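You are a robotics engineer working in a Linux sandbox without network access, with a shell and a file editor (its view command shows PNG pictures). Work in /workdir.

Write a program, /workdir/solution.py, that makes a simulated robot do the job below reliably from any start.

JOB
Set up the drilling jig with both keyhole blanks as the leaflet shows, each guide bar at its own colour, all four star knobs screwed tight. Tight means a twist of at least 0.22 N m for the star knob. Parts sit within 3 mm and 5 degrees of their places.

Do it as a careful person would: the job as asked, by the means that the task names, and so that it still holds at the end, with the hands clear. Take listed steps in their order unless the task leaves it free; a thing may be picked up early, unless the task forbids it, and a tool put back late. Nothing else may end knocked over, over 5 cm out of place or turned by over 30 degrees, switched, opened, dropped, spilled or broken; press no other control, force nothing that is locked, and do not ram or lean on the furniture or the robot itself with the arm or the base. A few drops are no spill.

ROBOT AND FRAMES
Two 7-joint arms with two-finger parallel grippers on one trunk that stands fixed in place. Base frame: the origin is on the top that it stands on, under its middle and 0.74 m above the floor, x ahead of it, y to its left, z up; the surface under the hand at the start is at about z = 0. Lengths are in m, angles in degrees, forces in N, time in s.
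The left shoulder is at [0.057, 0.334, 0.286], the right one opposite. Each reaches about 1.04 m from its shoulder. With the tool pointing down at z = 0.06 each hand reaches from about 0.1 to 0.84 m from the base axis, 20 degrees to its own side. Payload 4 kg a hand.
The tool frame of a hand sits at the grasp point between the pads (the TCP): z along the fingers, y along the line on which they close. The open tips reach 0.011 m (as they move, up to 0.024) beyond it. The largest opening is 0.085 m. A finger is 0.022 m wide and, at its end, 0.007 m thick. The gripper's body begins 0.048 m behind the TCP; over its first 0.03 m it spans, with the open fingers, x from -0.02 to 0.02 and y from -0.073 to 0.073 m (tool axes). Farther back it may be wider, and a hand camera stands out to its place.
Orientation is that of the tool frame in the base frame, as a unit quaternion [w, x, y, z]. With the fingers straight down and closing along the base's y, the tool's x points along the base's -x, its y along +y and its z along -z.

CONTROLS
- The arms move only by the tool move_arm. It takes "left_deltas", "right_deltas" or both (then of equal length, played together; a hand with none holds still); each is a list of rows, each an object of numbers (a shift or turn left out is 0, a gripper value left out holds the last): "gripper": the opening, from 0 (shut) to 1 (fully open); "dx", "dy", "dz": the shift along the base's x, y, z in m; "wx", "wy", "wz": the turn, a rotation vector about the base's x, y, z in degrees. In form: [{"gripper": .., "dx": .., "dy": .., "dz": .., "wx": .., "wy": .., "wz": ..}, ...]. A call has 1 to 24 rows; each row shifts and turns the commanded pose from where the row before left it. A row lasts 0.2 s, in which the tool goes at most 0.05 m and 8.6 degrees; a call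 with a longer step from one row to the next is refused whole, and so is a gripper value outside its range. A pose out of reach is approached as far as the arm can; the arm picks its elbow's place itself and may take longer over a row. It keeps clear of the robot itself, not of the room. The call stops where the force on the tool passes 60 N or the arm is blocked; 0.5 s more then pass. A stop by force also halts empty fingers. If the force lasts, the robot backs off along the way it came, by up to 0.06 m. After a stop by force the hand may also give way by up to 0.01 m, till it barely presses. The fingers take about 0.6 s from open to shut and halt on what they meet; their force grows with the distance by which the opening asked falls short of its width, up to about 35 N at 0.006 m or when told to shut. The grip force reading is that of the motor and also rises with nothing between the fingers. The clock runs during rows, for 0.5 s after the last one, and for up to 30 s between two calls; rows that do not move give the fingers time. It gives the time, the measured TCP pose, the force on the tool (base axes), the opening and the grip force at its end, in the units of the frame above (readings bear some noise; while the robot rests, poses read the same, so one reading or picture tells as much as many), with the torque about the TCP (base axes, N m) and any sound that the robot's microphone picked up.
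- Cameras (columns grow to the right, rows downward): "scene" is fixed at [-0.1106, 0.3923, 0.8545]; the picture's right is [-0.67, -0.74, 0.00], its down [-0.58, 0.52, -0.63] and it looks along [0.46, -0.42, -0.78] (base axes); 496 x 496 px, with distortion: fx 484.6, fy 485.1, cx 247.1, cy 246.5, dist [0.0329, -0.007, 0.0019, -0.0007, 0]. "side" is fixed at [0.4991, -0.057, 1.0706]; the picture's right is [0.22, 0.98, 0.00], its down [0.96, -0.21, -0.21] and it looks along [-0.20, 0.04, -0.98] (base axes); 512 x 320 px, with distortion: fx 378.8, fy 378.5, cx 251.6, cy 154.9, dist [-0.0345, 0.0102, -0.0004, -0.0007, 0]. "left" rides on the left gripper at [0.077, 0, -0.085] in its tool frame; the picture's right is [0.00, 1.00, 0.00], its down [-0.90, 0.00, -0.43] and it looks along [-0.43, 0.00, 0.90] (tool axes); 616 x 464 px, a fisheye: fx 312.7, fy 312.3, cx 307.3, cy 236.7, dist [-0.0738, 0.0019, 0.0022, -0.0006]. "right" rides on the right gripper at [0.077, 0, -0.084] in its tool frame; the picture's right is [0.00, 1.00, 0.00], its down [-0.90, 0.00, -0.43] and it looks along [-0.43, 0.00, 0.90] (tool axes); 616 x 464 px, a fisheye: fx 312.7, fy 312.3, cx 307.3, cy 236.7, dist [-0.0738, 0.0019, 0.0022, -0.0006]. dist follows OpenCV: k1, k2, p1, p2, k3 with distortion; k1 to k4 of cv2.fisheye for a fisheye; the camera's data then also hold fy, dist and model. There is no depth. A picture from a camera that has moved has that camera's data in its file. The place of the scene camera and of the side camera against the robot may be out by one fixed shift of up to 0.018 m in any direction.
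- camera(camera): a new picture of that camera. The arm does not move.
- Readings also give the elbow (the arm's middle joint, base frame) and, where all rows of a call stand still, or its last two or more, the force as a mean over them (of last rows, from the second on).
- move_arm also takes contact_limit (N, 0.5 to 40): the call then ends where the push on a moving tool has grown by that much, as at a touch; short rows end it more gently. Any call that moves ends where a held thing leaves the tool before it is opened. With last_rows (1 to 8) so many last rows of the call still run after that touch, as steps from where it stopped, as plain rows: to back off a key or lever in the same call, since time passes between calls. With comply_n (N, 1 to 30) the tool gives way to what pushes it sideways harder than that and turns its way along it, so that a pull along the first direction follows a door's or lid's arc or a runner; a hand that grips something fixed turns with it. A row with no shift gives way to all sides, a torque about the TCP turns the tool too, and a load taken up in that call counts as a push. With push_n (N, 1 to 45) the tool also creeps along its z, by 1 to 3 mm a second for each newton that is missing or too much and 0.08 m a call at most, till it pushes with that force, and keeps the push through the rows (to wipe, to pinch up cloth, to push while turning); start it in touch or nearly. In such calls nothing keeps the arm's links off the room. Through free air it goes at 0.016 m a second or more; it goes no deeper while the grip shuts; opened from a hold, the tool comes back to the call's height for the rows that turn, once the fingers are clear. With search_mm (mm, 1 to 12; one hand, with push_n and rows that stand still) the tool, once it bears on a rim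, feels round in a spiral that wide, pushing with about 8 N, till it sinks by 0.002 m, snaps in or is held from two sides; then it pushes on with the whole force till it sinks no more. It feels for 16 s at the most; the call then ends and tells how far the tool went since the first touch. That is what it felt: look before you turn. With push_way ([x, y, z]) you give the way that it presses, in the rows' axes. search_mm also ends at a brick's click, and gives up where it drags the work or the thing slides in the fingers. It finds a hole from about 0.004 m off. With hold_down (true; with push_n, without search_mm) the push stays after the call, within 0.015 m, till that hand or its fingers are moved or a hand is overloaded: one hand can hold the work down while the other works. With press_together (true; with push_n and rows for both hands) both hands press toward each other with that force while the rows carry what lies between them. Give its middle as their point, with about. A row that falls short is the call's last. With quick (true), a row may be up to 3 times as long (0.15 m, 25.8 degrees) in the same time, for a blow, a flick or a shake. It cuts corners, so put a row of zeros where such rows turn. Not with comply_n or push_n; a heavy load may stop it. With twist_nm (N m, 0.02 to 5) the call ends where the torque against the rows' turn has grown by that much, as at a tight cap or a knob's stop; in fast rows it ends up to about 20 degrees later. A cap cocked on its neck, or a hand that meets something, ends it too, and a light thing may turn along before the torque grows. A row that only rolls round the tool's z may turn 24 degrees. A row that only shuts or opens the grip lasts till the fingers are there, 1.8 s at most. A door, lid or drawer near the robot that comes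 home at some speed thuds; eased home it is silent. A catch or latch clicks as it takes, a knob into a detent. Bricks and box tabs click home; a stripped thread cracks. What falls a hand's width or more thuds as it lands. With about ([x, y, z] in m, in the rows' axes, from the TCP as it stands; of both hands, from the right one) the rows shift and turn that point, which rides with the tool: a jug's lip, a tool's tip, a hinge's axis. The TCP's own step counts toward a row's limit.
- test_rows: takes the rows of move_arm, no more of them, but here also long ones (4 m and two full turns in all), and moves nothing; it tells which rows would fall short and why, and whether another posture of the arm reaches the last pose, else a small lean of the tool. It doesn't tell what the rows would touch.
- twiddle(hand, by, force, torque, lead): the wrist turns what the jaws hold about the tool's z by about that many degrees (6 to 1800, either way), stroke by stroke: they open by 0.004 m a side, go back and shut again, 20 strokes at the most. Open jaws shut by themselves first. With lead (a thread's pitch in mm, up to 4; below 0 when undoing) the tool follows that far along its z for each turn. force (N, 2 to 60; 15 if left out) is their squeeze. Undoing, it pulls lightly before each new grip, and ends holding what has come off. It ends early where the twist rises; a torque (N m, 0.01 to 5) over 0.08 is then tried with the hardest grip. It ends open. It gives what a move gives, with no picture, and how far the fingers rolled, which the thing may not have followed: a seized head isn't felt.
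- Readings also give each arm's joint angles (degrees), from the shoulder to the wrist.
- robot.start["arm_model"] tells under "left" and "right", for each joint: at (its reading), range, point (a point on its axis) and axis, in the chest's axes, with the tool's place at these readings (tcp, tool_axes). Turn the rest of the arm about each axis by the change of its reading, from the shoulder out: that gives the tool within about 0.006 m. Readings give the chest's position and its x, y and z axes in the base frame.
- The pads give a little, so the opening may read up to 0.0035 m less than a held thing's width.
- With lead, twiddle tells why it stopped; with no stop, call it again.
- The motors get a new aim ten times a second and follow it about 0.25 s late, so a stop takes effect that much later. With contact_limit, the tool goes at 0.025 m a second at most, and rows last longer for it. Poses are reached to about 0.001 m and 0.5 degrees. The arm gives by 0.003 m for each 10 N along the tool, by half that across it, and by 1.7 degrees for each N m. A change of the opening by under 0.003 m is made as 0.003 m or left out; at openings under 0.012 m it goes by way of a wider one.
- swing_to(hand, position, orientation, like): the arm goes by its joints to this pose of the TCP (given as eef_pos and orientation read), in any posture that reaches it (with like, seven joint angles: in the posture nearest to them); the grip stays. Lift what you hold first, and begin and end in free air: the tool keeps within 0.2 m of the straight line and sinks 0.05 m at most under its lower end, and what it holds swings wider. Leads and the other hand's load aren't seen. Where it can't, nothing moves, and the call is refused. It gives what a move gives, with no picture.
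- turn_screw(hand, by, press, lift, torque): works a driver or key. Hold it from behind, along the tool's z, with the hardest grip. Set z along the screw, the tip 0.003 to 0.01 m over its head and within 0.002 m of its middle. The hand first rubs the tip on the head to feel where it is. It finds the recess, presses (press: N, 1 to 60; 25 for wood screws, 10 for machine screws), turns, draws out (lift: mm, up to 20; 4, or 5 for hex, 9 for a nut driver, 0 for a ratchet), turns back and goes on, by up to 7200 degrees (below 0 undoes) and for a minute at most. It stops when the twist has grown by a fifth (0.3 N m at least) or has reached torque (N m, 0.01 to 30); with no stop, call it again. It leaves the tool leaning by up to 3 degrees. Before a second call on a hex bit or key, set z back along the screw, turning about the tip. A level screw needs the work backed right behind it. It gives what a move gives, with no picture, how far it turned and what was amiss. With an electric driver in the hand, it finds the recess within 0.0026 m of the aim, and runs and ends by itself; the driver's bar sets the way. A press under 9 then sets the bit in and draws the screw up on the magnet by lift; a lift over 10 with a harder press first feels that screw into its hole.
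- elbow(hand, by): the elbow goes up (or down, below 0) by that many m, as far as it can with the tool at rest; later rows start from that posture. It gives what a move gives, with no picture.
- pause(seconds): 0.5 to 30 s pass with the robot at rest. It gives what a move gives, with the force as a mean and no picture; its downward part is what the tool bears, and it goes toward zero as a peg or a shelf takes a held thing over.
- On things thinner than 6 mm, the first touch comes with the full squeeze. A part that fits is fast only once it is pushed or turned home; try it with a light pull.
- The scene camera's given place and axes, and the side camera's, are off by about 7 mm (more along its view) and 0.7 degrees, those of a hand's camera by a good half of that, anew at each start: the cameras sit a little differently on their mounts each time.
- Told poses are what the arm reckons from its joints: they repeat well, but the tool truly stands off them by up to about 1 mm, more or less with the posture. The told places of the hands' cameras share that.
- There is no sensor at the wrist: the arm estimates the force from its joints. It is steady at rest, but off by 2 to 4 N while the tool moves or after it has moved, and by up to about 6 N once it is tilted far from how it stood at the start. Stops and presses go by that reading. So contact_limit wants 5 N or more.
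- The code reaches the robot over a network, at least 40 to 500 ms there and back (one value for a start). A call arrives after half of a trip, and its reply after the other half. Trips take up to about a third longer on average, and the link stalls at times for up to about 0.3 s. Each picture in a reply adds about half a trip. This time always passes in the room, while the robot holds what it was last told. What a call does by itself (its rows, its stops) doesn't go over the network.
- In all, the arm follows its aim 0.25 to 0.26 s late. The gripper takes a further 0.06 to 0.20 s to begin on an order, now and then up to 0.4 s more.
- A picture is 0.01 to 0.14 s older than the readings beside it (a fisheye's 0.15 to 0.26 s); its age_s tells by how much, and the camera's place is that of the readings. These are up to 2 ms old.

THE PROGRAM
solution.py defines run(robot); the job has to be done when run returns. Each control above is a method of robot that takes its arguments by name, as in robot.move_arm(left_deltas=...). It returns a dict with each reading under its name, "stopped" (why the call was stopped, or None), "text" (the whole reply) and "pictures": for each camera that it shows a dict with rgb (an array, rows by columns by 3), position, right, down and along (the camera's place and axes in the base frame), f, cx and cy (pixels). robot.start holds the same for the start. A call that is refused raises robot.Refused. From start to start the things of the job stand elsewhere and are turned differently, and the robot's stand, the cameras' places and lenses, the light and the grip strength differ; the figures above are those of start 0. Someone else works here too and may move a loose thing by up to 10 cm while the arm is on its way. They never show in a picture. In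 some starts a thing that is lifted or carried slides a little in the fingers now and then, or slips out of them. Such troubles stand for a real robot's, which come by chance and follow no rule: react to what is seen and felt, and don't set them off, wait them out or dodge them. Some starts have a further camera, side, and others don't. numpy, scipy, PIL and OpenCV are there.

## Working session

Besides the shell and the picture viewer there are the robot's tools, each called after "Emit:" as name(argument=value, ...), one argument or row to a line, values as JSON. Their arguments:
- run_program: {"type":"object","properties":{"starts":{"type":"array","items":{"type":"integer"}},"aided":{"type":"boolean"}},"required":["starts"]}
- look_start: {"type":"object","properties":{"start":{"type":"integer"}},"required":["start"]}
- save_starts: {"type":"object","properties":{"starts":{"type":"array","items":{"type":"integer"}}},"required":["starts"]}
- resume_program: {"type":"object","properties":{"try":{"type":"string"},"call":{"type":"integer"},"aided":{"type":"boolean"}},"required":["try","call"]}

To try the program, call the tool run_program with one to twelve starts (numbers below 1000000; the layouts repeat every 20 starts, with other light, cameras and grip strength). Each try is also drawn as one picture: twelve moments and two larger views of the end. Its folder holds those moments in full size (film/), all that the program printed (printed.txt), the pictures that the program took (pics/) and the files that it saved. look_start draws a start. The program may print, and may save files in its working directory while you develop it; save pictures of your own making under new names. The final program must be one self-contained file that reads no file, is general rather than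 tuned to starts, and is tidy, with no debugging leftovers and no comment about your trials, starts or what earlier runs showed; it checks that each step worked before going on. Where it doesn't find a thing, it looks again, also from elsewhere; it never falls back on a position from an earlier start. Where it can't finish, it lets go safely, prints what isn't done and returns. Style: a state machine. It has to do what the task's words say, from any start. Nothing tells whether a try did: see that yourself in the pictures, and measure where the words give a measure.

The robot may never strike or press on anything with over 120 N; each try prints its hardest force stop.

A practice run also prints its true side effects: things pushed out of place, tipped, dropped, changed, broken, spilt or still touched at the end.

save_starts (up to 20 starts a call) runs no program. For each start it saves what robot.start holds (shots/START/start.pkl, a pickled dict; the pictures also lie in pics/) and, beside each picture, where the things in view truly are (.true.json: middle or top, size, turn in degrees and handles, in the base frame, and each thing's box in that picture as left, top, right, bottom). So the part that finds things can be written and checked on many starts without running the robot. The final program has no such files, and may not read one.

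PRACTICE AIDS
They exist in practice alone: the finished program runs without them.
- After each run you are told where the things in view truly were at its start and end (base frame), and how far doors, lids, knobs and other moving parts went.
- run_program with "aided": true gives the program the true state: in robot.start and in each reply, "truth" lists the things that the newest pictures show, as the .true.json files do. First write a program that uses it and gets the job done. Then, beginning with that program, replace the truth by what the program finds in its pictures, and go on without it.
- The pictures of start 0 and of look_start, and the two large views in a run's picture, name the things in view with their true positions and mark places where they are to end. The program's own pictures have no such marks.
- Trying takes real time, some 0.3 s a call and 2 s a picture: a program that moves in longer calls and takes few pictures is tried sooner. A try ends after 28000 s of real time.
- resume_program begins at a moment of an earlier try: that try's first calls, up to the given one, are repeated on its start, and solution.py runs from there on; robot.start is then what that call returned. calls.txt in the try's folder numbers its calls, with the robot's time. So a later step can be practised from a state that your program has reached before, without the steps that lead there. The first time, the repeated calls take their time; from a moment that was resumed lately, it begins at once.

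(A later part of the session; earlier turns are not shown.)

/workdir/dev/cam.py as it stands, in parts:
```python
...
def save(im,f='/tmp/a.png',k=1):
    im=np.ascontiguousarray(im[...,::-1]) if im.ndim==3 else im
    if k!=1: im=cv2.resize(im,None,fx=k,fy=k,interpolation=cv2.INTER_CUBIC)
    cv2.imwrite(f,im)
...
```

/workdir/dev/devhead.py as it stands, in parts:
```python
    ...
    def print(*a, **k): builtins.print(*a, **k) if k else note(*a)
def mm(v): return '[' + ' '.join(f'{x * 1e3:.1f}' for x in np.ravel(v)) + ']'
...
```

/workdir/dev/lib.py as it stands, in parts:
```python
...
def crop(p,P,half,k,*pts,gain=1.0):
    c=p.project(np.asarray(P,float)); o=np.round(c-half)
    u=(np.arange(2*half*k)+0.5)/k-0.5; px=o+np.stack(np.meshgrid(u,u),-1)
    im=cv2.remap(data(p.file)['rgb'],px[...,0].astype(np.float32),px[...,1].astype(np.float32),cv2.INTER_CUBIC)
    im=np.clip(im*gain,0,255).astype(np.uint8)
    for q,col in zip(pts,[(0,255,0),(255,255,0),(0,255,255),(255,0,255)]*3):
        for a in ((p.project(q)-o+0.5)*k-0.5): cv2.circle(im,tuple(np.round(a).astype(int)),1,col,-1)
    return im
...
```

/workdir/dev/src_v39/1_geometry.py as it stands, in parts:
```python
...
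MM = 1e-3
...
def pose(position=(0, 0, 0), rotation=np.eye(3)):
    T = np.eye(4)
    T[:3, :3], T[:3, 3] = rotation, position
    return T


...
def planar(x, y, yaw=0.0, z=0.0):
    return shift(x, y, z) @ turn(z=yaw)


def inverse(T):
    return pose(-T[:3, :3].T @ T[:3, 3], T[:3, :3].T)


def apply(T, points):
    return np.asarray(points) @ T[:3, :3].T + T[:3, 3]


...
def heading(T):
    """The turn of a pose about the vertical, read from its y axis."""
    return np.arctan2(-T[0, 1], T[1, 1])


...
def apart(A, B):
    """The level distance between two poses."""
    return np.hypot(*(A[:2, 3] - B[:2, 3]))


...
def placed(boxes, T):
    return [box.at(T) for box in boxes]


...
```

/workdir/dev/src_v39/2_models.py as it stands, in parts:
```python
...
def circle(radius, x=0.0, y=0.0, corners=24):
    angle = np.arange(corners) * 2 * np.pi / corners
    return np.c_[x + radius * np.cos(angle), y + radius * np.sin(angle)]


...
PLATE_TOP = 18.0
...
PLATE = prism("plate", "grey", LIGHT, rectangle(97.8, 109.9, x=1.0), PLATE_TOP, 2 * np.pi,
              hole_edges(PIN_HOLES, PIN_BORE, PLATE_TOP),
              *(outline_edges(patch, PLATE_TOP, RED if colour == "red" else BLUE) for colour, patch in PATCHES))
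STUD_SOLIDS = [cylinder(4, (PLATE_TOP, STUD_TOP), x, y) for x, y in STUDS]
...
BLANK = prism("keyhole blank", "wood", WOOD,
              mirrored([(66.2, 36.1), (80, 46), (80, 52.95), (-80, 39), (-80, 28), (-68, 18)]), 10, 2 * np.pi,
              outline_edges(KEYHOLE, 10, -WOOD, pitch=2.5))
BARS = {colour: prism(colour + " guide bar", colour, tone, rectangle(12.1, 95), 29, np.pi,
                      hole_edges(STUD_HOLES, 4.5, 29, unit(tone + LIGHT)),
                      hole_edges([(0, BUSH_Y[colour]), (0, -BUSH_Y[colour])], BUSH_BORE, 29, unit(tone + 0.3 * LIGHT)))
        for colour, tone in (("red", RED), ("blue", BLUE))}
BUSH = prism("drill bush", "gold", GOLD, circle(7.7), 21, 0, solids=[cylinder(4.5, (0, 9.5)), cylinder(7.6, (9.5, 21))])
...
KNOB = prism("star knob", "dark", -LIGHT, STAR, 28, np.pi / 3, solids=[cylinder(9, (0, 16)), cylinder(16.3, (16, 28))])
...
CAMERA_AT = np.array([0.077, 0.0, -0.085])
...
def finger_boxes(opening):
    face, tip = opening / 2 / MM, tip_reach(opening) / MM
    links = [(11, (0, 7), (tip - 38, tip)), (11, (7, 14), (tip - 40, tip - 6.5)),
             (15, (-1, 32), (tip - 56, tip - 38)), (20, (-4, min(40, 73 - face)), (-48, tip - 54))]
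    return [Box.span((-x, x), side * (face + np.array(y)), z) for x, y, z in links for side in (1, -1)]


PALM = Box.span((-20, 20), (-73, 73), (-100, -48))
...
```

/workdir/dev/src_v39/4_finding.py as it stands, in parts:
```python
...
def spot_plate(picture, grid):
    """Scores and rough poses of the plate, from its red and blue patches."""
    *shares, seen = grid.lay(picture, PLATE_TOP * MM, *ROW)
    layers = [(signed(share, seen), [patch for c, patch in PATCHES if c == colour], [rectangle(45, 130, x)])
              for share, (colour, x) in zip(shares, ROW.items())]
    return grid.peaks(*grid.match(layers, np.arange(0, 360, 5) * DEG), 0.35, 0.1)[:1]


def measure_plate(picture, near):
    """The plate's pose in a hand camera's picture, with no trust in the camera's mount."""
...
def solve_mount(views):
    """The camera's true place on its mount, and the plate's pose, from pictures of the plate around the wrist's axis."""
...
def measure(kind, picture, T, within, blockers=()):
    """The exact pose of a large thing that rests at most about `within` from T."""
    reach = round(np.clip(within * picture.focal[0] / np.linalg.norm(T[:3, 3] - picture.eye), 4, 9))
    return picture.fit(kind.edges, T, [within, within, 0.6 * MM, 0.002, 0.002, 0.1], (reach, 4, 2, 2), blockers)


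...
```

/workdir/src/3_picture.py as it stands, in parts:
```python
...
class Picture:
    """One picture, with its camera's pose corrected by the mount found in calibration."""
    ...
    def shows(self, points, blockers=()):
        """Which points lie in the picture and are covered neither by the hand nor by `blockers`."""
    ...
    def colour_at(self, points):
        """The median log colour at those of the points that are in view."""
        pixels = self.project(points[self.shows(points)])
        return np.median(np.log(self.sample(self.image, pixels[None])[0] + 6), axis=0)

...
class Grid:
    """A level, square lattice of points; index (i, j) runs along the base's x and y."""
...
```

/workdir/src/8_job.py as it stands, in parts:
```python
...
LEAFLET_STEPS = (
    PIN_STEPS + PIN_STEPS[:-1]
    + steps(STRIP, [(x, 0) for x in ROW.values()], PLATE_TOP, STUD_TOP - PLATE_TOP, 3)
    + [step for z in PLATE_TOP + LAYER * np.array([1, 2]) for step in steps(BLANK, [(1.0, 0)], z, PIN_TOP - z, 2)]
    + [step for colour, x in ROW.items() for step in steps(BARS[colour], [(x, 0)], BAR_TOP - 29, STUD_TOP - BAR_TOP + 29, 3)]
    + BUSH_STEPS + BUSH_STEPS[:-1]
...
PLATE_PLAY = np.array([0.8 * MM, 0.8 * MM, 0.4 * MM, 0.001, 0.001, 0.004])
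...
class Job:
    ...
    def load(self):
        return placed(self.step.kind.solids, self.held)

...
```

```bash
cd /workdir; cp solution.py dev/final_v43.py; cp -r src dev/src_v43; ls runs/043_start168 runs/043_start168/film; ls runs/043_start168/pics | grep png | tr '\n' ' '; python3 -c "
from PIL import Image
print(Image.open('runs/043_start168/film.png').size)"; sed -n 500,520p runs/043_start168/calls.txt | cut -c1-250
```

```text
runs/043_start168:
calls.txt
film
film.png
pics
printed.txt
solution.py

runs/043_start168/film:
00_0s.png
01_61s.png
02_108s.png
03_182s.png
04_281s.png
05_455s.png
06_637s.png
07_874s.png
08_1084s.png
09_1338s.png
10_1569s.png
11_1894s.png
000_left.png 000_right.png 000_scene.png 000_side.png 012_left.png 016_left.png 020_left.png 033_right.png 037_right.png 041_right.png 046_right.png 051_right.png 056_right.png 061_right.png 071_left.png 076_left.png 081_left.png 085_left.png 090_left.png 095_left.png 1000_left.png 1004_left.png 105_left.png 119_left.png 124_left.png 134_left.png 147_left.png 152_left.png 162_left.png 175_left.png 180_left.png 190_left.png 206_left.png 211_left.png 220_left.png 233_left.png 238_left.png 247_left.png 306_left.png 310_left.png 320_left.png 327_left.png 333_left.png 344_right.png 355_right.png 361_right.png 372_left.png 376_left.png 386_left.png 394_left.png 400_left.png 404_left.png 413_left.png 422_left.png 427_left.png 432_left.png 441_left.png 450_left.png 459_left.png 468_right.png 478_right.png 487_right.png 496_right.png 501_right.png 510_right.png 548_right.png 553_right.png 562_right.png 587_left.png 592_left.png 601_left.png 622_left.png 627_left.png 636_left.png 663_left.png 668_left.png 673_left.png 678_left.png 684_left.png 689_left.png 695_left.png 700_left.png 706_left.png 711_left.png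 717_left.png 723_left.png 729_left.png 733_left.png 738_left.png 743_left.png 748_left.png 753_left.png 758_left.png 763_left.png 768_left.png 774_left.png 777_left.png 783_left.png 788_left.png 794_left.png 798_left.png 803_left.png 809_left.png 814_left.png 818_left.png 823_left.png 829_left.png 834_left.png 839_left.png 844_left.png 849_left.png 854_left.png 859_left.png 862_left.png 869_left.png 874_left.png 881_left.png 886_left.png 891_left.png 896_left.png 901_left.png 905_left.png 909_left.png 914_left.png 919_left.png 925_left.png 931_left.png 936_left.png 941_left.png 946_left.png 951_left.png 956_left.png 961_left.png 967_left.png 975_left.png 979_left.png 982_left.png 987_left.png 991_left.png 995_left.png (1280, 1000)
500 1064.7 s camera
501 1066.0 s move_arm
502 1068.3 s move_arm
503 1069.6 s move_arm
504 1071.0 s move_arm
505 1072.4 s move_arm
506 1075.2 s swing_to
507 1076.3 s move_arm
508 1077.5 s pause
509 1077.7 s camera
510 1079.0 s move_arm
511 1080.7 s move_arm
512 1082.3 s move_arm
513 1084.0 s move_arm
514 1088.3 s move_arm
515 1090.6 s move_arm
516 1098.1 s swing_to
517 1105.6 s swing_to
518 1111.4 s swing_to
519 1117.2 s swing_to
520 1123.0 s swing_to
```

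View /workdir/runs/043_start168/film.png

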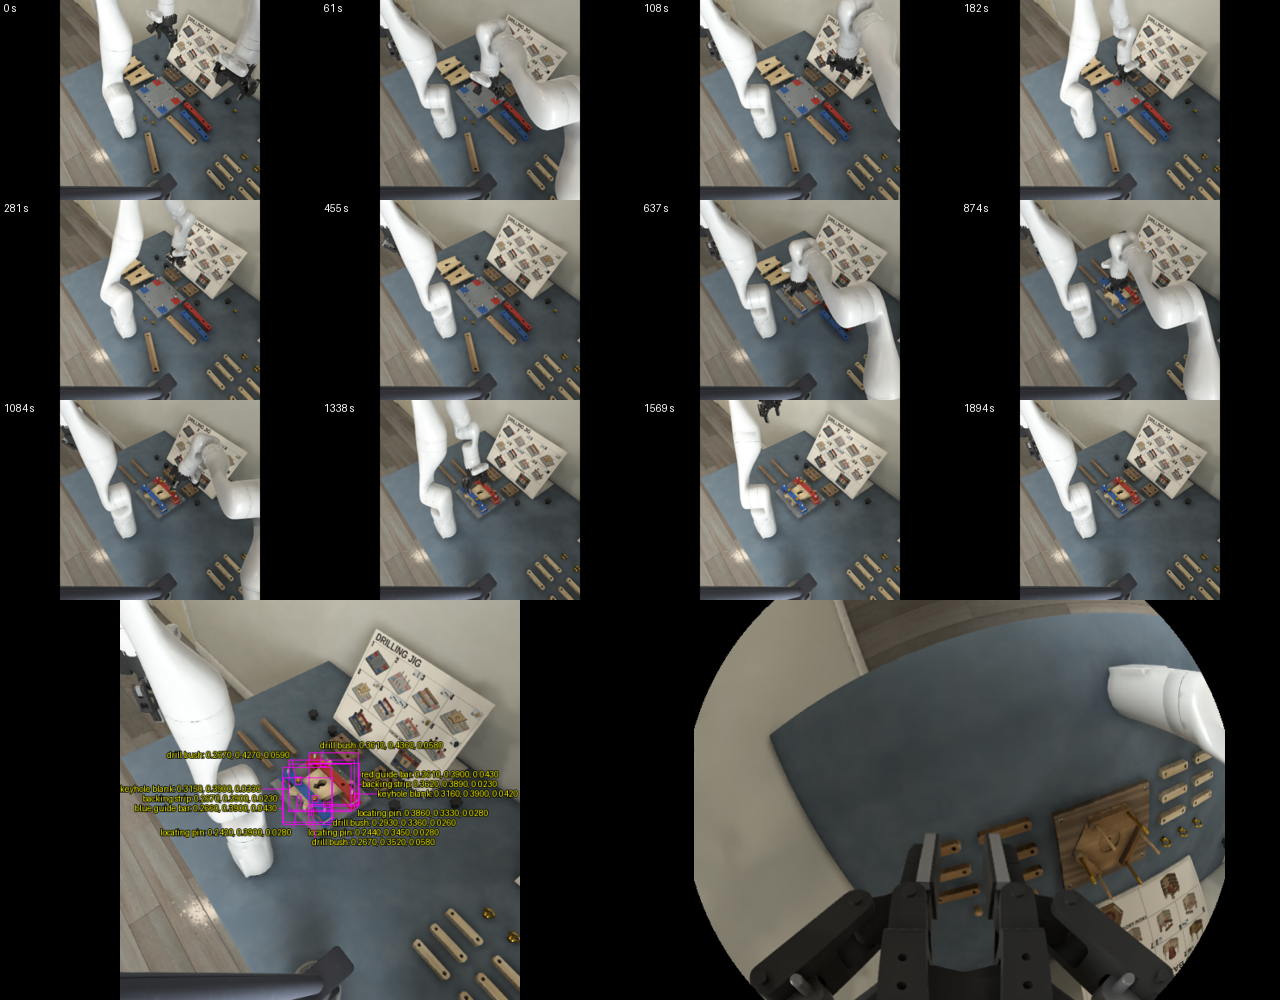

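```bash
cd /workdir; python3 - <<'EOF'
from PIL import Image
n=['548_right','553_right','562_right','601_left','636_left','663_left','668_left','673_left','678_left']
W=Image.new('RGB',(616*3,464*3))
for i,k in enumerate(n): W.paste(Image.open(f'runs/043_start168/pics/{k}.png'),(616*(i%3),464*(i//3)))
W.save('/tmp/m.png')
EOF
sed -n 510,625p runs/043_start168/calls.txt | awk '{printf "%s:%s:%s ",$1,$2,substr($4,1,4)}'
```

```text
510:1079.0:move 511:1080.7:move 512:1082.3:move 513:1084.0:move 514:1088.3:move 515:1090.6:move 516:1098.1:swin 517:1105.6:swin 518:1111.4:swin 519:1117.2:swin 520:1123.0:swin 521:1125.9:swin 522:1128.4:swin 523:1129.3:move 524:1132.5:swin 525:1135.6:swin 526:1136.5:move 527:1138.6:move 528:1139.9:move 529:1144.9:swin 530:1146.3:move 531:1147.5:paus 532:1147.8:came 533:1159.8:move 534:1162.0:swin 535:1163.7:move 536:1164.9:paus 537:1165.1:came 538:1166.2:move 539:1168.4:move 540:1169.7:move 541:1171.3:move 542:1172.6:move 543:1181.2:swin 544:1182.1:move 545:1183.3:paus 546:1183.6:came 547:1184.7:move 548:1186.3:move 549:1187.5:move 550:1205.0:move 551:1206.2:move 552:1207.3:move 553:1208.8:move 554:1210.3:move 555:1212.2:move 556:1215.0:move 557:1216.3:move 558:1217.2:move 559:1218.2:move 560:1220.2:move 561:1221.6:move 562:1224.1:swin 563:1226.4:swin 564:1227.8:move 565:1229.1:paus 566:1229.3:came 567:1241.5:move 568:1244.6:swin 569:1246.2:move 570:1247.5:paus 571:1247.8:came 572:1248.9:move 573:1251.0:move 574:1252.3:move 575:1253.7:move 576:1255.1:move 577:1259.6:swin 578:1260.5:move 579:1261.7:paus 580:1262.0:came 581:1263.0:move 582:1264.9:move 583:1266.0:move 584:1267.5:move 585:1268.8:move 586:1270.8:move 587:1273.5:move 588:1274.8:move 589:1275.8:move 590:1276.8:move 591:1278.9:move 592:1280.2:move 593:1282.0:swin 594:1282.9:move 595:1285.0:move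 596:1286.4:move 597:1288.3:swin 598:1289.2:move 599:1291.1:move 600:1292.5:move 601:1293.8:move 602:1296.5:move 603:1303.6:swin 604:1305.0:move 605:1306.2:paus 606:1306.5:came 607:1308.8:move 608:1310.8:swin 609:1311.7:move 610:1312.9:paus 611:1313.1:came 612:1320.6:move 613:1322.1:swin 614:1323.0:move 615:1324.3:paus 616:1324.5:came 617:1325.8:move 618:1327.6:swin 619:1328.5:move 620:1329.8:paus 621:1330.0:came 622:1334.3:move 623:1336.2:swin 624:1337.2:move 625:1338.4:paus 
```

View /tmp/m.png

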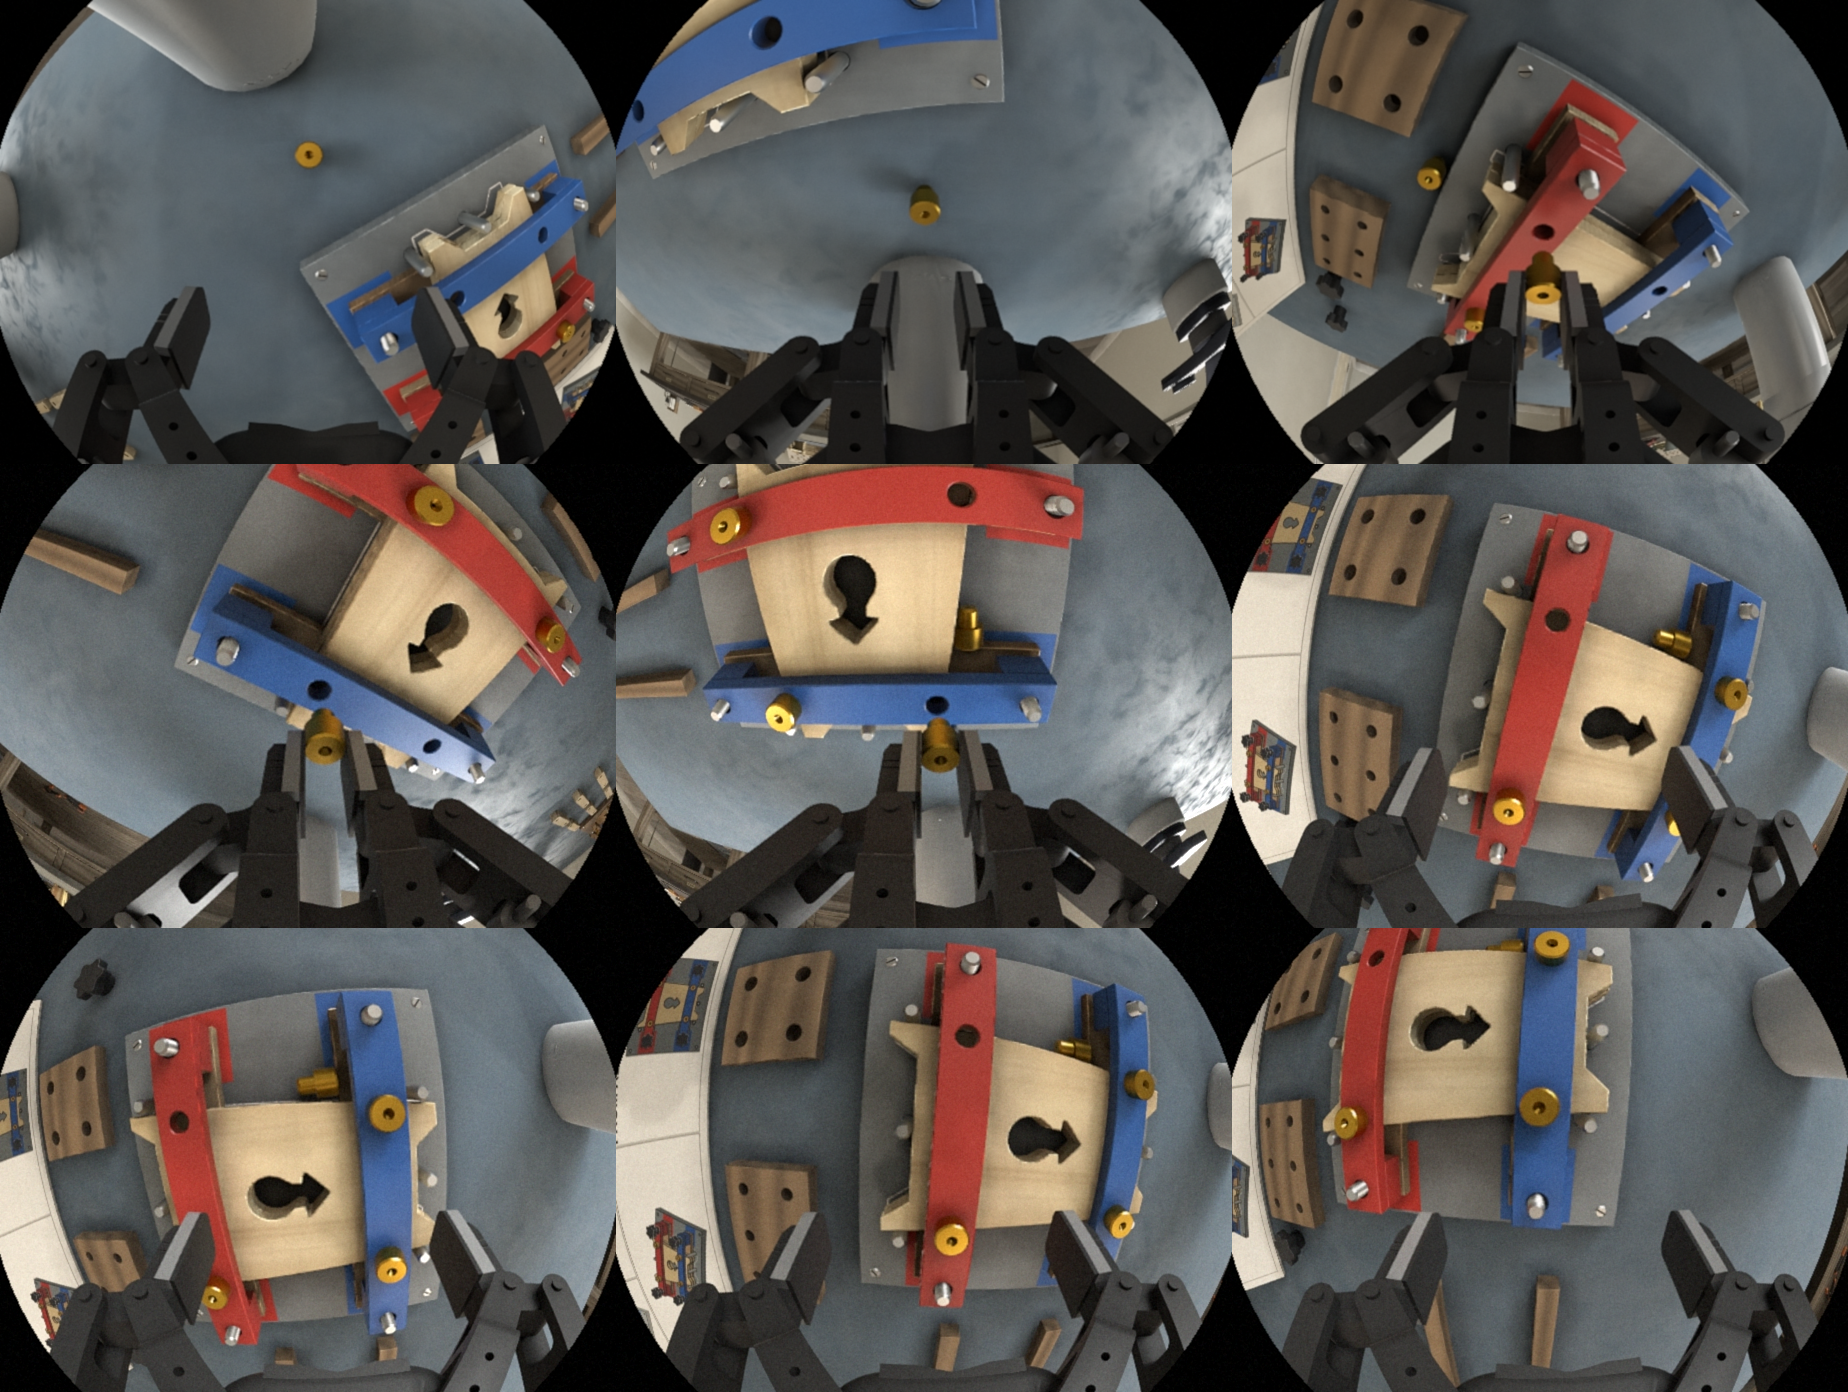

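```bash
cd /workdir; python3 - <<'EOF'
from PIL import Image
n=['587_left','592_left','622_left','627_left']
W=Image.new('RGB',(616*3,464*2))
for i,k in enumerate(n): W.paste(Image.open(f'runs/043_start168/pics/{k}.png'),(616*(i%3),464*(i//3)))
W.paste(Image.open('runs/043_start168/pics/601_left.png').crop((360,0,514,116)).resize((616,464),3),(616,464))
W.paste(Image.open('runs/043_start168/pics/668_left.png').crop((250,100,404,216)).resize((616,464),3),(1232,464))
W.save('/tmp/m.png')
EOF
grep -l "MISSING" runs/0[2-4]*/notes.txt runs/043*/printed.txt | while read f; do echo $f $(grep -h MISSING $f | sort | uniq -c); done; cat runs/043_start168/pics/601_left.json | head -c 900
```

```text
runs/039_start145/notes.txt 1 MISSING: the locating pin isn't in its place
runs/043_start162/printed.txt 1 MISSING: the keyhole blank isn't in its place
runs/043_start168/printed.txt 1 MISSING: the drill bush isn't in its place
{"position": [0.3392, 0.4688, 0.1787], "right": [0.5025, -0.8646, 0.0045], "down": [-0.708, -0.4085, 0.576], "along": [-0.4961, -0.2926, -0.8175], "f": 312.7, "cx": 307.3, "cy": 236.7, "fy": 312.3, "dist": [-0.0738, 0.0019, 0.0022, -0.0006], "model": "fisheye", "age_s": 0.182}
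```

View /tmp/m.png

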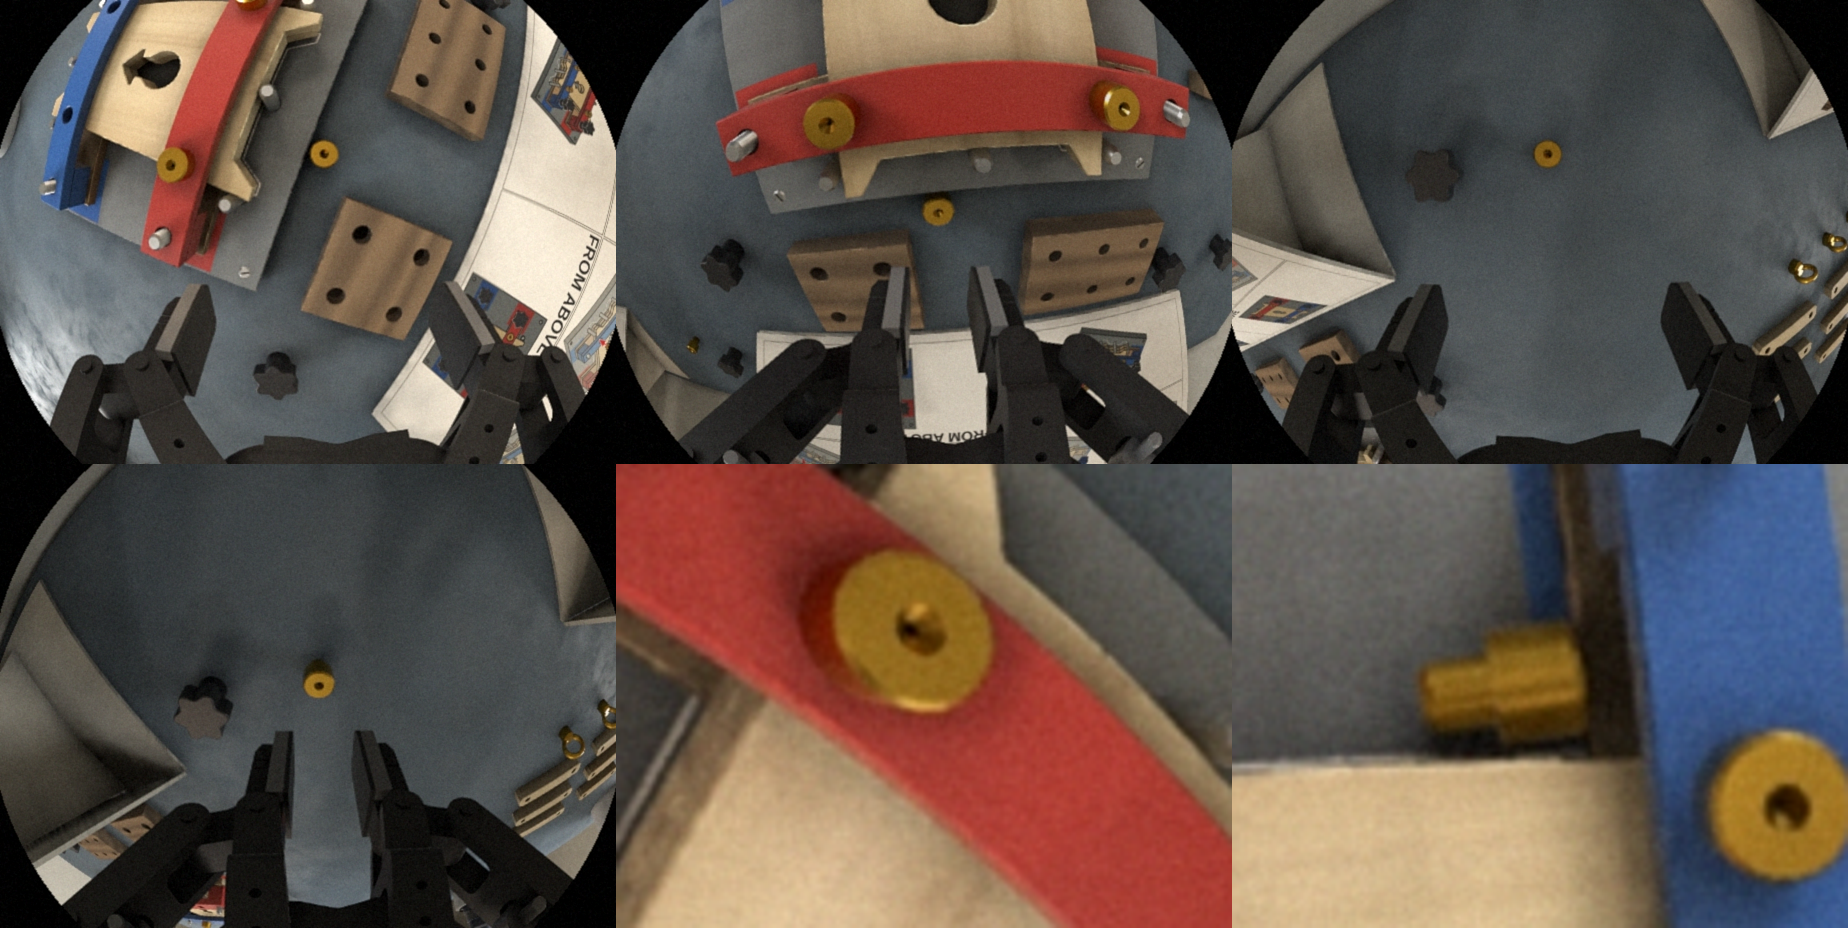

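```bash
cd /workdir; ls start0 start0/pics shots | head -40; cat start0/pics/000_scene*.json | head -c 1500; echo; python3 - <<'EOF'
from PIL import Image
import glob
fs=sorted(glob.glob('runs/043_*/film/11_*.png'))
W=Image.new('RGB',(400*4,400*3))
for i,f in enumerate(fs):
    im=Image.open(f); w,h=im.size
    W.paste(im.crop((w//2-110,h//2-110,w//2+110,h//2+110)).resize((400,400),3),(400*(i%4),400*(i//4)))
print(im.size); W.save('/tmp/m.png')
EOF
```

```text
shots:
0
1
10
11
12
13
14
15
16
17
18
19
2
3
4
5
6
7
8
9

start0:
pics

start0/pics:
000_left.json
000_left.png
000_right.json
000_right.png
000_scene.json
000_scene.png
000_side.json
000_side.png
{"position": [-0.1106, 0.3923, 0.8545], "right": [-0.6729, -0.7398, 0.0], "down": [-0.5756, 0.5235, -0.6282], "along": [0.4647, -0.4227, -0.7781], "f": 484.6, "cx": 247.1, "cy": 246.5, "fy": 485.1, "dist": [0.0329, -0.007, 0.0019, -0.0007, 0], "model": "radial", "age_s": 0.066}
(640, 400)
```

View /tmp/m.png

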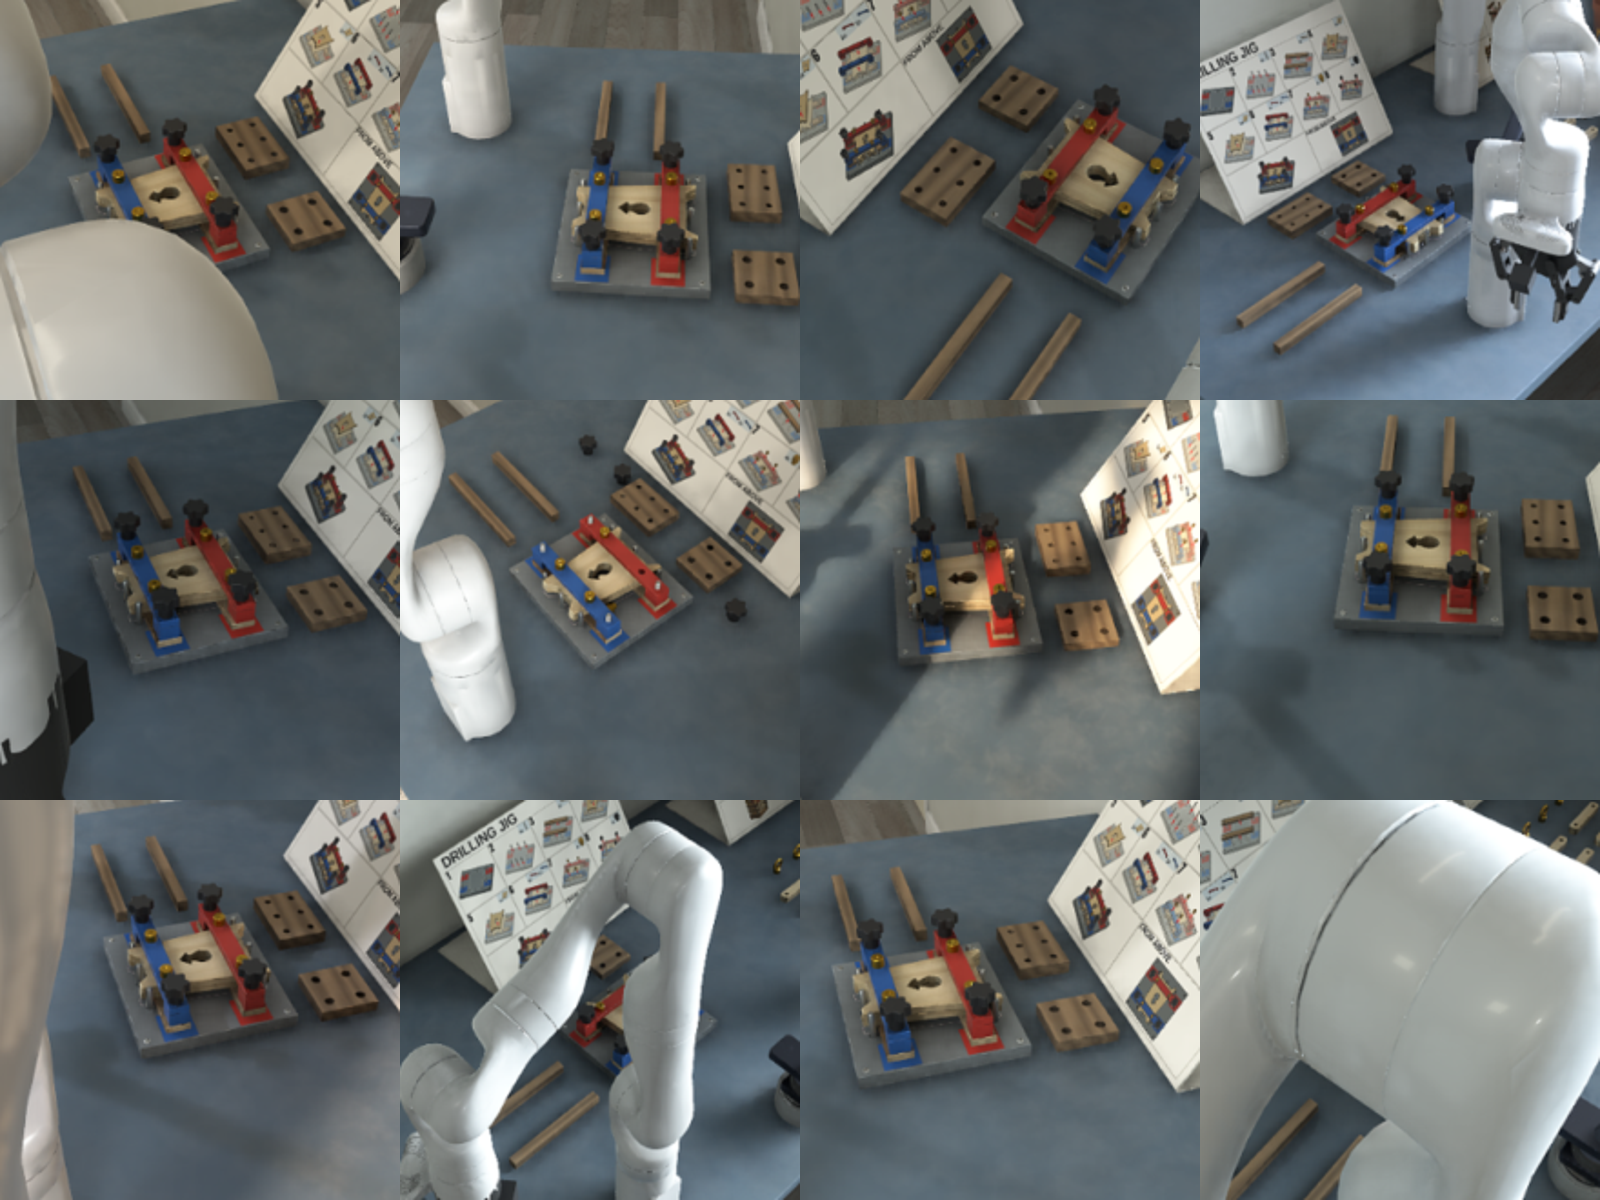

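```bash
cd /workdir; ls shots/3 shots/3/pics; python3 - <<'EOF'
import json,glob
for f in glob.glob('shots/3/pics/*scene*.true.json'):
    d=json.load(open(f))
    print(type(d), d.keys() if isinstance(d,dict) else len(d))
    for t in (d if isinstance(d,list) else [x for v in d.values() for x in (v if isinstance(v,list) else [v])]):
        if 'pin' not in str(t) and 'bush' not in str(t): print(t)
EOF
grep -h -A8 "== [89] keyhole" runs/03[3-9]*/notes.txt | grep check | sed 's/.*check //' | head -70 | paste - - 
```

```text
shots/3:
pics
start.pkl

shots/3/pics:
000_left.json
000_left.png
000_left.true.json
000_right.json
000_right.png
000_right.true.json
000_scene.json
000_scene.png
000_scene.true.json
000_side.json
000_side.png
000_side.true.json
<class 'dict'> dict_keys(['time_s', 'things'])
0.0
{'name': 'backing strip', 'centre': [0.149, -0.174, 0.005], 'size': [0.19, 0.03, 0.01], 'yaw': -101.0, 'tilt': 0, 'foot_top_z': [0.0, 0.01], 'box': [61, 265, 159, 344]}
{'name': 'keyhole blank', 'centre': [0.3, 0.283, 0.023], 'size': [0.106, 0.16, 0.01], 'yaw': -90.0, 'tilt': 0, 'foot_top_z': [0.018, 0.028], 'box': [251, 159, 335, 199]}
{'name': 'blue guide bar', 'centre': [0.337, -0.148, 0.014], 'size': [0.19, 0.024, 0.029], 'yaw': -92.0, 'tilt': 0, 'foot_top_z': [0.0, 0.029], 'box': [186, 274, 255, 374]}
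{'name': 'backing strip', 'centre': [0.23, -0.176, 0.005], 'size': [0.19, 0.03, 0.01], 'yaw': -96.0, 'tilt': 0, 'foot_top_z': [0.0, 0.01], 'box': [108, 276, 196, 364]}
{'name': 'keyhole blank', 'centre': [0.3, 0.407, 0.023], 'size': [0.106, 0.16, 0.01], 'yaw': 90.0, 'tilt': 0, 'foot_top_z': [0.018, 0.028], 'box': [269, 132, 348, 167]}
{'name': 'red guide bar', 'centre': [0.397, -0.163, 0.014], 'size': [0.19, 0.024, 0.029], 'yaw': -92.0, 'tilt': 0, 'foot_top_z': [0.0, 0.029], 'box': [218, 290, 286, 395]}
[-0.2 0.1 -0.5][-0.0 0.1 -0.2] 0.90 122	[0.7 -0.3 -0.9][-0.0 -0.1 -0.3] 0.91 134
[-0.9 -0.8 0.0][0.0 0.0 -0.4] 0.94 124	[0.1 0.2 -0.5][0.0 -0.0 -0.2] 0.90 131
[0.4 0.1 -0.5][-0.0 -0.0 0.1] 0.91 129	[-0.4 -0.4 -0.4][0.0 0.0 0.1] 0.91 123
[-1.0 -0.5 -0.1][0.0 0.0 0.0] 0.90 122	[0.3 -0.4 -0.6][0.0 -0.0 -0.1] 0.91 135
[1.0 -0.4 -0.6][-0.0 -0.0 -0.3] 0.92 127	[-0.3 -0.6 -0.6][0.0 0.0 0.0] 0.94 126
[-0.7 -0.6 -0.4][0.0 0.0 -0.5] 0.88 128	[1.1 -0.2 -0.6][-0.0 -0.1 -0.3] 0.92 136
[0.5 0.2 -0.5][-0.0 -0.1 -1.0] 0.89 132	[0.1 0.4 -0.8][-0.0 -0.1 0.2] 0.89 134
[0.3 0.4 -0.5][-0.0 -0.0 -0.0] 0.92 125	[0.1 0.1 -0.7][0.0 -0.0 0.2] 0.92 130
[0.1 0.2 -0.4][-0.0 -0.0 -0.1] 0.90 131	[0.5 0.1 -0.6][0.0 -0.0 -0.3] 0.94 132
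[-0.3 0.7 -0.4][0.0 0.0 -0.4] 0.92 119	[-0.2 0.2 -0.8][-0.0 -0.1 0.1] 0.91 134
[-0.1 0.8 -0.7][0.0 0.0 -0.1] 0.93 129	[-0.0 -0.1 -0.3][-0.0 -0.1 -0.2] 0.93 134
[-0.1 0.6 -0.9][-0.0 -0.0 0.0] 0.93 125	[-0.4 -0.1 -0.6][0.0 -0.0 0.0] 0.93 128
[-0.2 0.1 -0.4][-0.0 0.0 0.2] 0.94 138	[0.2 -0.4 -0.7][0.0 -0.1 0.1] 0.95 129
[0.6 0.2 -0.0][-0.0 0.0 -0.2] 0.94 142	[1.2 -0.2 -0.6][-0.0 -0.1 -0.3] 0.92 134
[1.4 0.2 -0.8][0.0 -0.0 -0.5] 0.92 128	[0.6 0.5 -0.3][-0.0 0.0 -0.4] 0.94 123
[0.2 -0.1 -0.7][0.0 -0.1 0.1] 0.93 127	[0.1 -0.5 -0.5][0.0 0.0 0.1] 0.94 143
[0.2 0.2 -0.5][-0.0 -0.1 0.0] 0.88 131	[-1.0 0.0 -0.5][-0.0 -0.0 -0.1] 0.94 129
[-0.6 -0.1 -0.7][-0.0 0.0 -0.4] 0.92 122	[0.6 0.4 -0.8][-0.0 -0.1 -0.2] 0.92 131
[-0.1 0.3 -0.4][0.0 -0.0 -0.3] 0.91 122	[0.1 0.3 -0.4][0.0 -0.1 -0.2] 0.95 124
[0.5 -0.3 -0.0][0.0 0.0 0.5] 0.90 125	[0.6 0.9 -0.6][0.0 -0.0 0.2] 0.92 132
[-0.3 -1.0 -0.5][-0.0 -0.1 -0.1] 0.95 126	[0.9 -0.6 -0.7][0.0 -0.1 -0.1] 0.91 138
```

View /workdir/start0/pics/000_side.png

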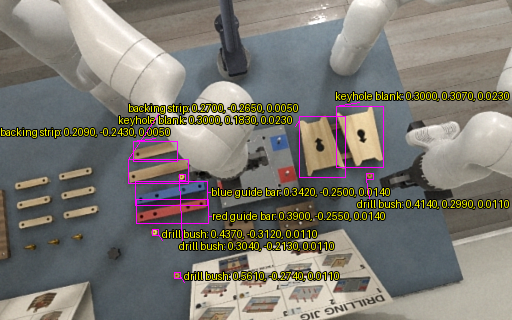

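```bash
cd /workdir; cat > dev/rp.py <<'EOF'
import sys,glob,json,os,re,pickle
import numpy as np
from PIL import Image
exec(''.join(open(f).read() for f in sorted(glob.glob('src/*.py')))+open('dev/devhead.py').read())
def checkpoint(*a): pass
def data(f):
    d=json.load(open(f[:-4]+'.json')); d['rgb']=np.array(Image.open(f).convert('RGB')); return d
class Run:
    def __init__(s,d):
        s.d=d; s.fs=sorted((f for f in glob.glob(d+'/pics/*.png') if not os.path.basename(f).startswith('000')),key=lambda f:int(os.path.basename(f).split('_')[0]))
        if os.path.exists(d+'/rp.pkl'): s.cal=pickle.load(open(d+'/rp.pkl','rb')); return
        found=[h for f in glob.glob(d+'/pics/000*.png') for h in spot_plate(Picture(data(f)),Grid((0.3,0),0.8,4*MM))]
        near=max(found,key=lambda h:h[0])[1]; s.cal={}
        for a in ('left','right'):
            ps=[Picture(data(f)) for f in [f for f in s.fs if a in f][:3]]
            for p in ps: p.hand=s.hand(p,0.085)
            views=[(p,T) for p in ps if (T:=measure_plate(p,near)) is not None]
            mount,plate,err=solve_mount(views)
            mid=apply(plate,np.c_[circle(25*MM),np.full(24,PLATE_TOP*MM)])
            s.cal[a]=mount,np.median([p.colour_at(mid) for p,_ in views if p.shows(mid).any()],axis=0),planar(*plate[:2,3],heading(plate))
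        pickle.dump(s.cal,open(d+'/rp.pkl','wb'))
    def tool(s,p):
        C=pose(CAMERA_AT,Rotation.from_matrix(np.array([[0,1,0],[-0.9,0,-0.43],[-0.43,0,0.9]]).T).as_matrix())
        return p.told@inverse(C)
    def hand(s,p,o): return placed(finger_boxes(o)+[PALM],s.tool(p))
    def pic(s,f,o=0.085):
        if isinstance(f,int): f=[g for g in s.fs if int(os.path.basename(g).split('_')[0])==f][0]
        m,g,pl=s.cal['left' if 'left' in f else 'right']; p=Picture(data(f),m,g); p.hand=s.hand(p,o); p.plate=pl; return p
EOF
cat > dev/t90.py <<'EOF'
exec(open('dev/rp.py').read())
top=[s for s in LEAFLET_STEPS if s.kind is BLANK][1]
full=[b for s in LEAFLET_STEPS if s.kind is not KNOB for b in placed(s.kind.solids,s.seat)]
over=STUD_SOLIDS+[b for s in LEAFLET_STEPS if s.kind in BARS.values() or s.kind is BUSH for b in placed(s.kind.solids,s.seat)]
for d in sys.argv[1:]:
    r=Run(d); out=[]
    for f in r.fs[38:]:
        p=r.pic(f,0.03)
        if apart(r.tool(p),p.plate)>0.11: continue
        pl=p.fit(PLATE.edges,p.plate,PLATE_PLAY,(4,3,2),placed(full,p.plate))
        P=pl.pose if pl.score>0.8 else p.plate
        fit=measure(BLANK,p,P@top.seat,4*MM,placed(over,P))
        if fit.score>0.8 and fit.count>45 and abs((fit.pose-P@top.seat)[2,3])<1.5*MM:
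            out.append(f"{os.path.basename(f)[:5]}{mm((inverse(P@top.seat)@fit.pose)[:2,3])}")
    print(d[5:],' '.join(out),flush=True)
EOF
python3 dev/t90.py runs/043_start16* > /tmp/a & python3 dev/t90.py runs/043_start17* > /tmp/b; wait; cat /tmp/a /tmp/b
```

```text
043_start160 394_l[0.4 -0.5] 412_l[0.9 -0.5] 418_l[0.6 -0.5] 440_l[0.3 -0.6] 450_l[0.5 -0.6] 473_l[0.7 -0.5] 504_l[1.0 -0.9] 536_r[0.8 -0.6] 607_r[1.3 0.6] 639_r[1.2 -0.1] 703_r[0.9 -0.3] 713_r[1.2 -0.3]
043_start162 405_l[2.3 0.4] 409_l[2.2 0.4] 412_l[2.2 0.4] 416_l[2.1 0.4] 432_l[0.2 0.1] 451_l[0.6 -0.1] 458_l[0.4 -0.2] 523_l[0.2 -0.1] 608_l[0.9 -0.9] 775_l[0.7 -1.5] 824_l[1.0 -0.2] 865_l[1.1 -0.8]
043_start163 405_l[1.2 -0.2] 423_l[1.1 -0.3] 429_l[1.3 -0.1] 457_l[1.2 -0.4] 466_l[1.9 -0.2] 476_l[1.4 -0.1] 529_l[1.7 0.6] 564_l[1.5 -0.7] 682_r[2.5 -0.7] 720_r[2.7 -0.0] 757_l[2.8 -0.8] 788_l[2.5 -0.5] 826_r[2.7 -0.7]
043_start166 412_l[0.4 -0.1] 431_l[-0.2 0.2] 438_l[0.1 0.3] 460_l[-0.0 -0.6] 468_l[-0.3 -0.7] 528_r[0.1 0.2] 594_l[-0.4 0.9] 648_r[-0.6 1.4] 683_l[-0.5 1.1] 718_r[-1.4 1.2] 799_l[-0.5 1.0]
043_start167 436_l[-0.6 -0.3] 461_r[-0.9 -0.7] 467_r[-0.7 -0.5] 511_r[-0.9 -0.6] 787_l[-0.4 -1.0] 828_r[-0.9 -0.7] 876_r[-0.5 -0.6] 917_r[-0.4 -0.8] 999_r[-0.5 -0.9]
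043_start168 422_l[0.4 -0.4] 441_l[0.3 -0.6] 450_l[0.3 -0.7] 478_r[0.0 0.5] 487_r[0.3 0.0] 601_l[0.5 0.4] 636_l[0.9 -0.0] 663_l[0.8 -0.1] 668_l[0.6 -0.1] 673_l[0.7 -0.0] 678_l[0.7 0.1] 684_l[0.7 -0.1] 689_l[0.7 -0.1] 706_l[0.7 -0.1] 748_l[0.7 -0.0] 753_l[0.7 0.1] 758_l[0.6 -0.3] 763_l[0.8 -0.1] 768_l[0.7 0.1] 777_l[0.7 -0.2] 794_l[0.6 -0.1] 834_l[0.8 0.0] 839_l[0.7 -0.0] 844_l[0.6 -0.0] 849_l[0.7 -0.1] 854_l[0.7 0.1] 859_l[0.6 -0.1] 862_l[0.7 -0.1] 886_l[0.3 -0.4] 919_l[0.8 0.3] 931_l[0.7 0.0] 936_l[0.6 0.0] 941_l[0.7 -0.2] 946_l[0.7 0.1] 951_l[0.5 -0.1] 956_l[0.7 -0.0]
043_start169 454_r[0.8 1.1] 484_r[0.6 1.2] 493_r[1.4 0.9] 524_r[0.9 0.6] 582_r[1.2 1.1] 630_r[1.5 1.7] 673_r[1.3 1.9] 704_r[1.3 1.6] 771_r[1.3 1.8]
043_start170 415_l[0.6 -0.2] 433_l[0.4 -0.2] 444_l[0.6 -0.4] 472_l[0.4 -0.6] 591_r[0.6 0.4] 672_l[1.8 0.5] 703_l[0.9 1.0] 735_l[1.0 0.3]
043_start171 442_l[0.9 -0.7] 460_l[1.3 -0.6] 470_l[1.3 -0.8] 492_l[0.7 -1.1] 505_l[0.9 -0.9] 513_l[1.4 -0.6] 519_l[1.0 -0.5] 625_l[1.6 -1.0] 666_r[1.7 -1.4] 719_r[1.8 -0.7] 766_l[3.2 -1.2] 777_l[2.9 -1.1] 881_r[1.9 -1.2]
043_start174 401_l[1.0 -0.2] 419_l[0.8 -0.5] 429_l[1.0 -0.5] 471_l[0.7 -0.4] 485_l[0.5 0.4] 582_r[1.4 -0.1] 714_l[2.1 0.2] 788_l[1.5 0.2]
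043_start175 392_l[1.2 0.1] 410_l[1.0 0.1] 417_l[1.2 0.1] 446_l[1.0 0.0] 469_l[1.3 0.1] 533_r[1.2 0.1] 565_r[1.3 0.3] 603_r[1.6 1.0] 646_r[1.5 0.6] 682_l[1.5 0.8] 722_l[1.6 0.1]
043_start177 405_l[1.1 0.1] 423_l[1.5 -0.4] 431_l[1.4 -0.0] 453_l[1.4 0.6] 463_l[1.2 0.0] 486_l[1.5 0.2] 519_l[1.9 -0.7] 551_l[1.9 -1.0] 582_r[2.0 -0.9] 621_r[2.1 -0.3] 658_l[2.8 -1.3] 727_r[2.0 -0.8]
```

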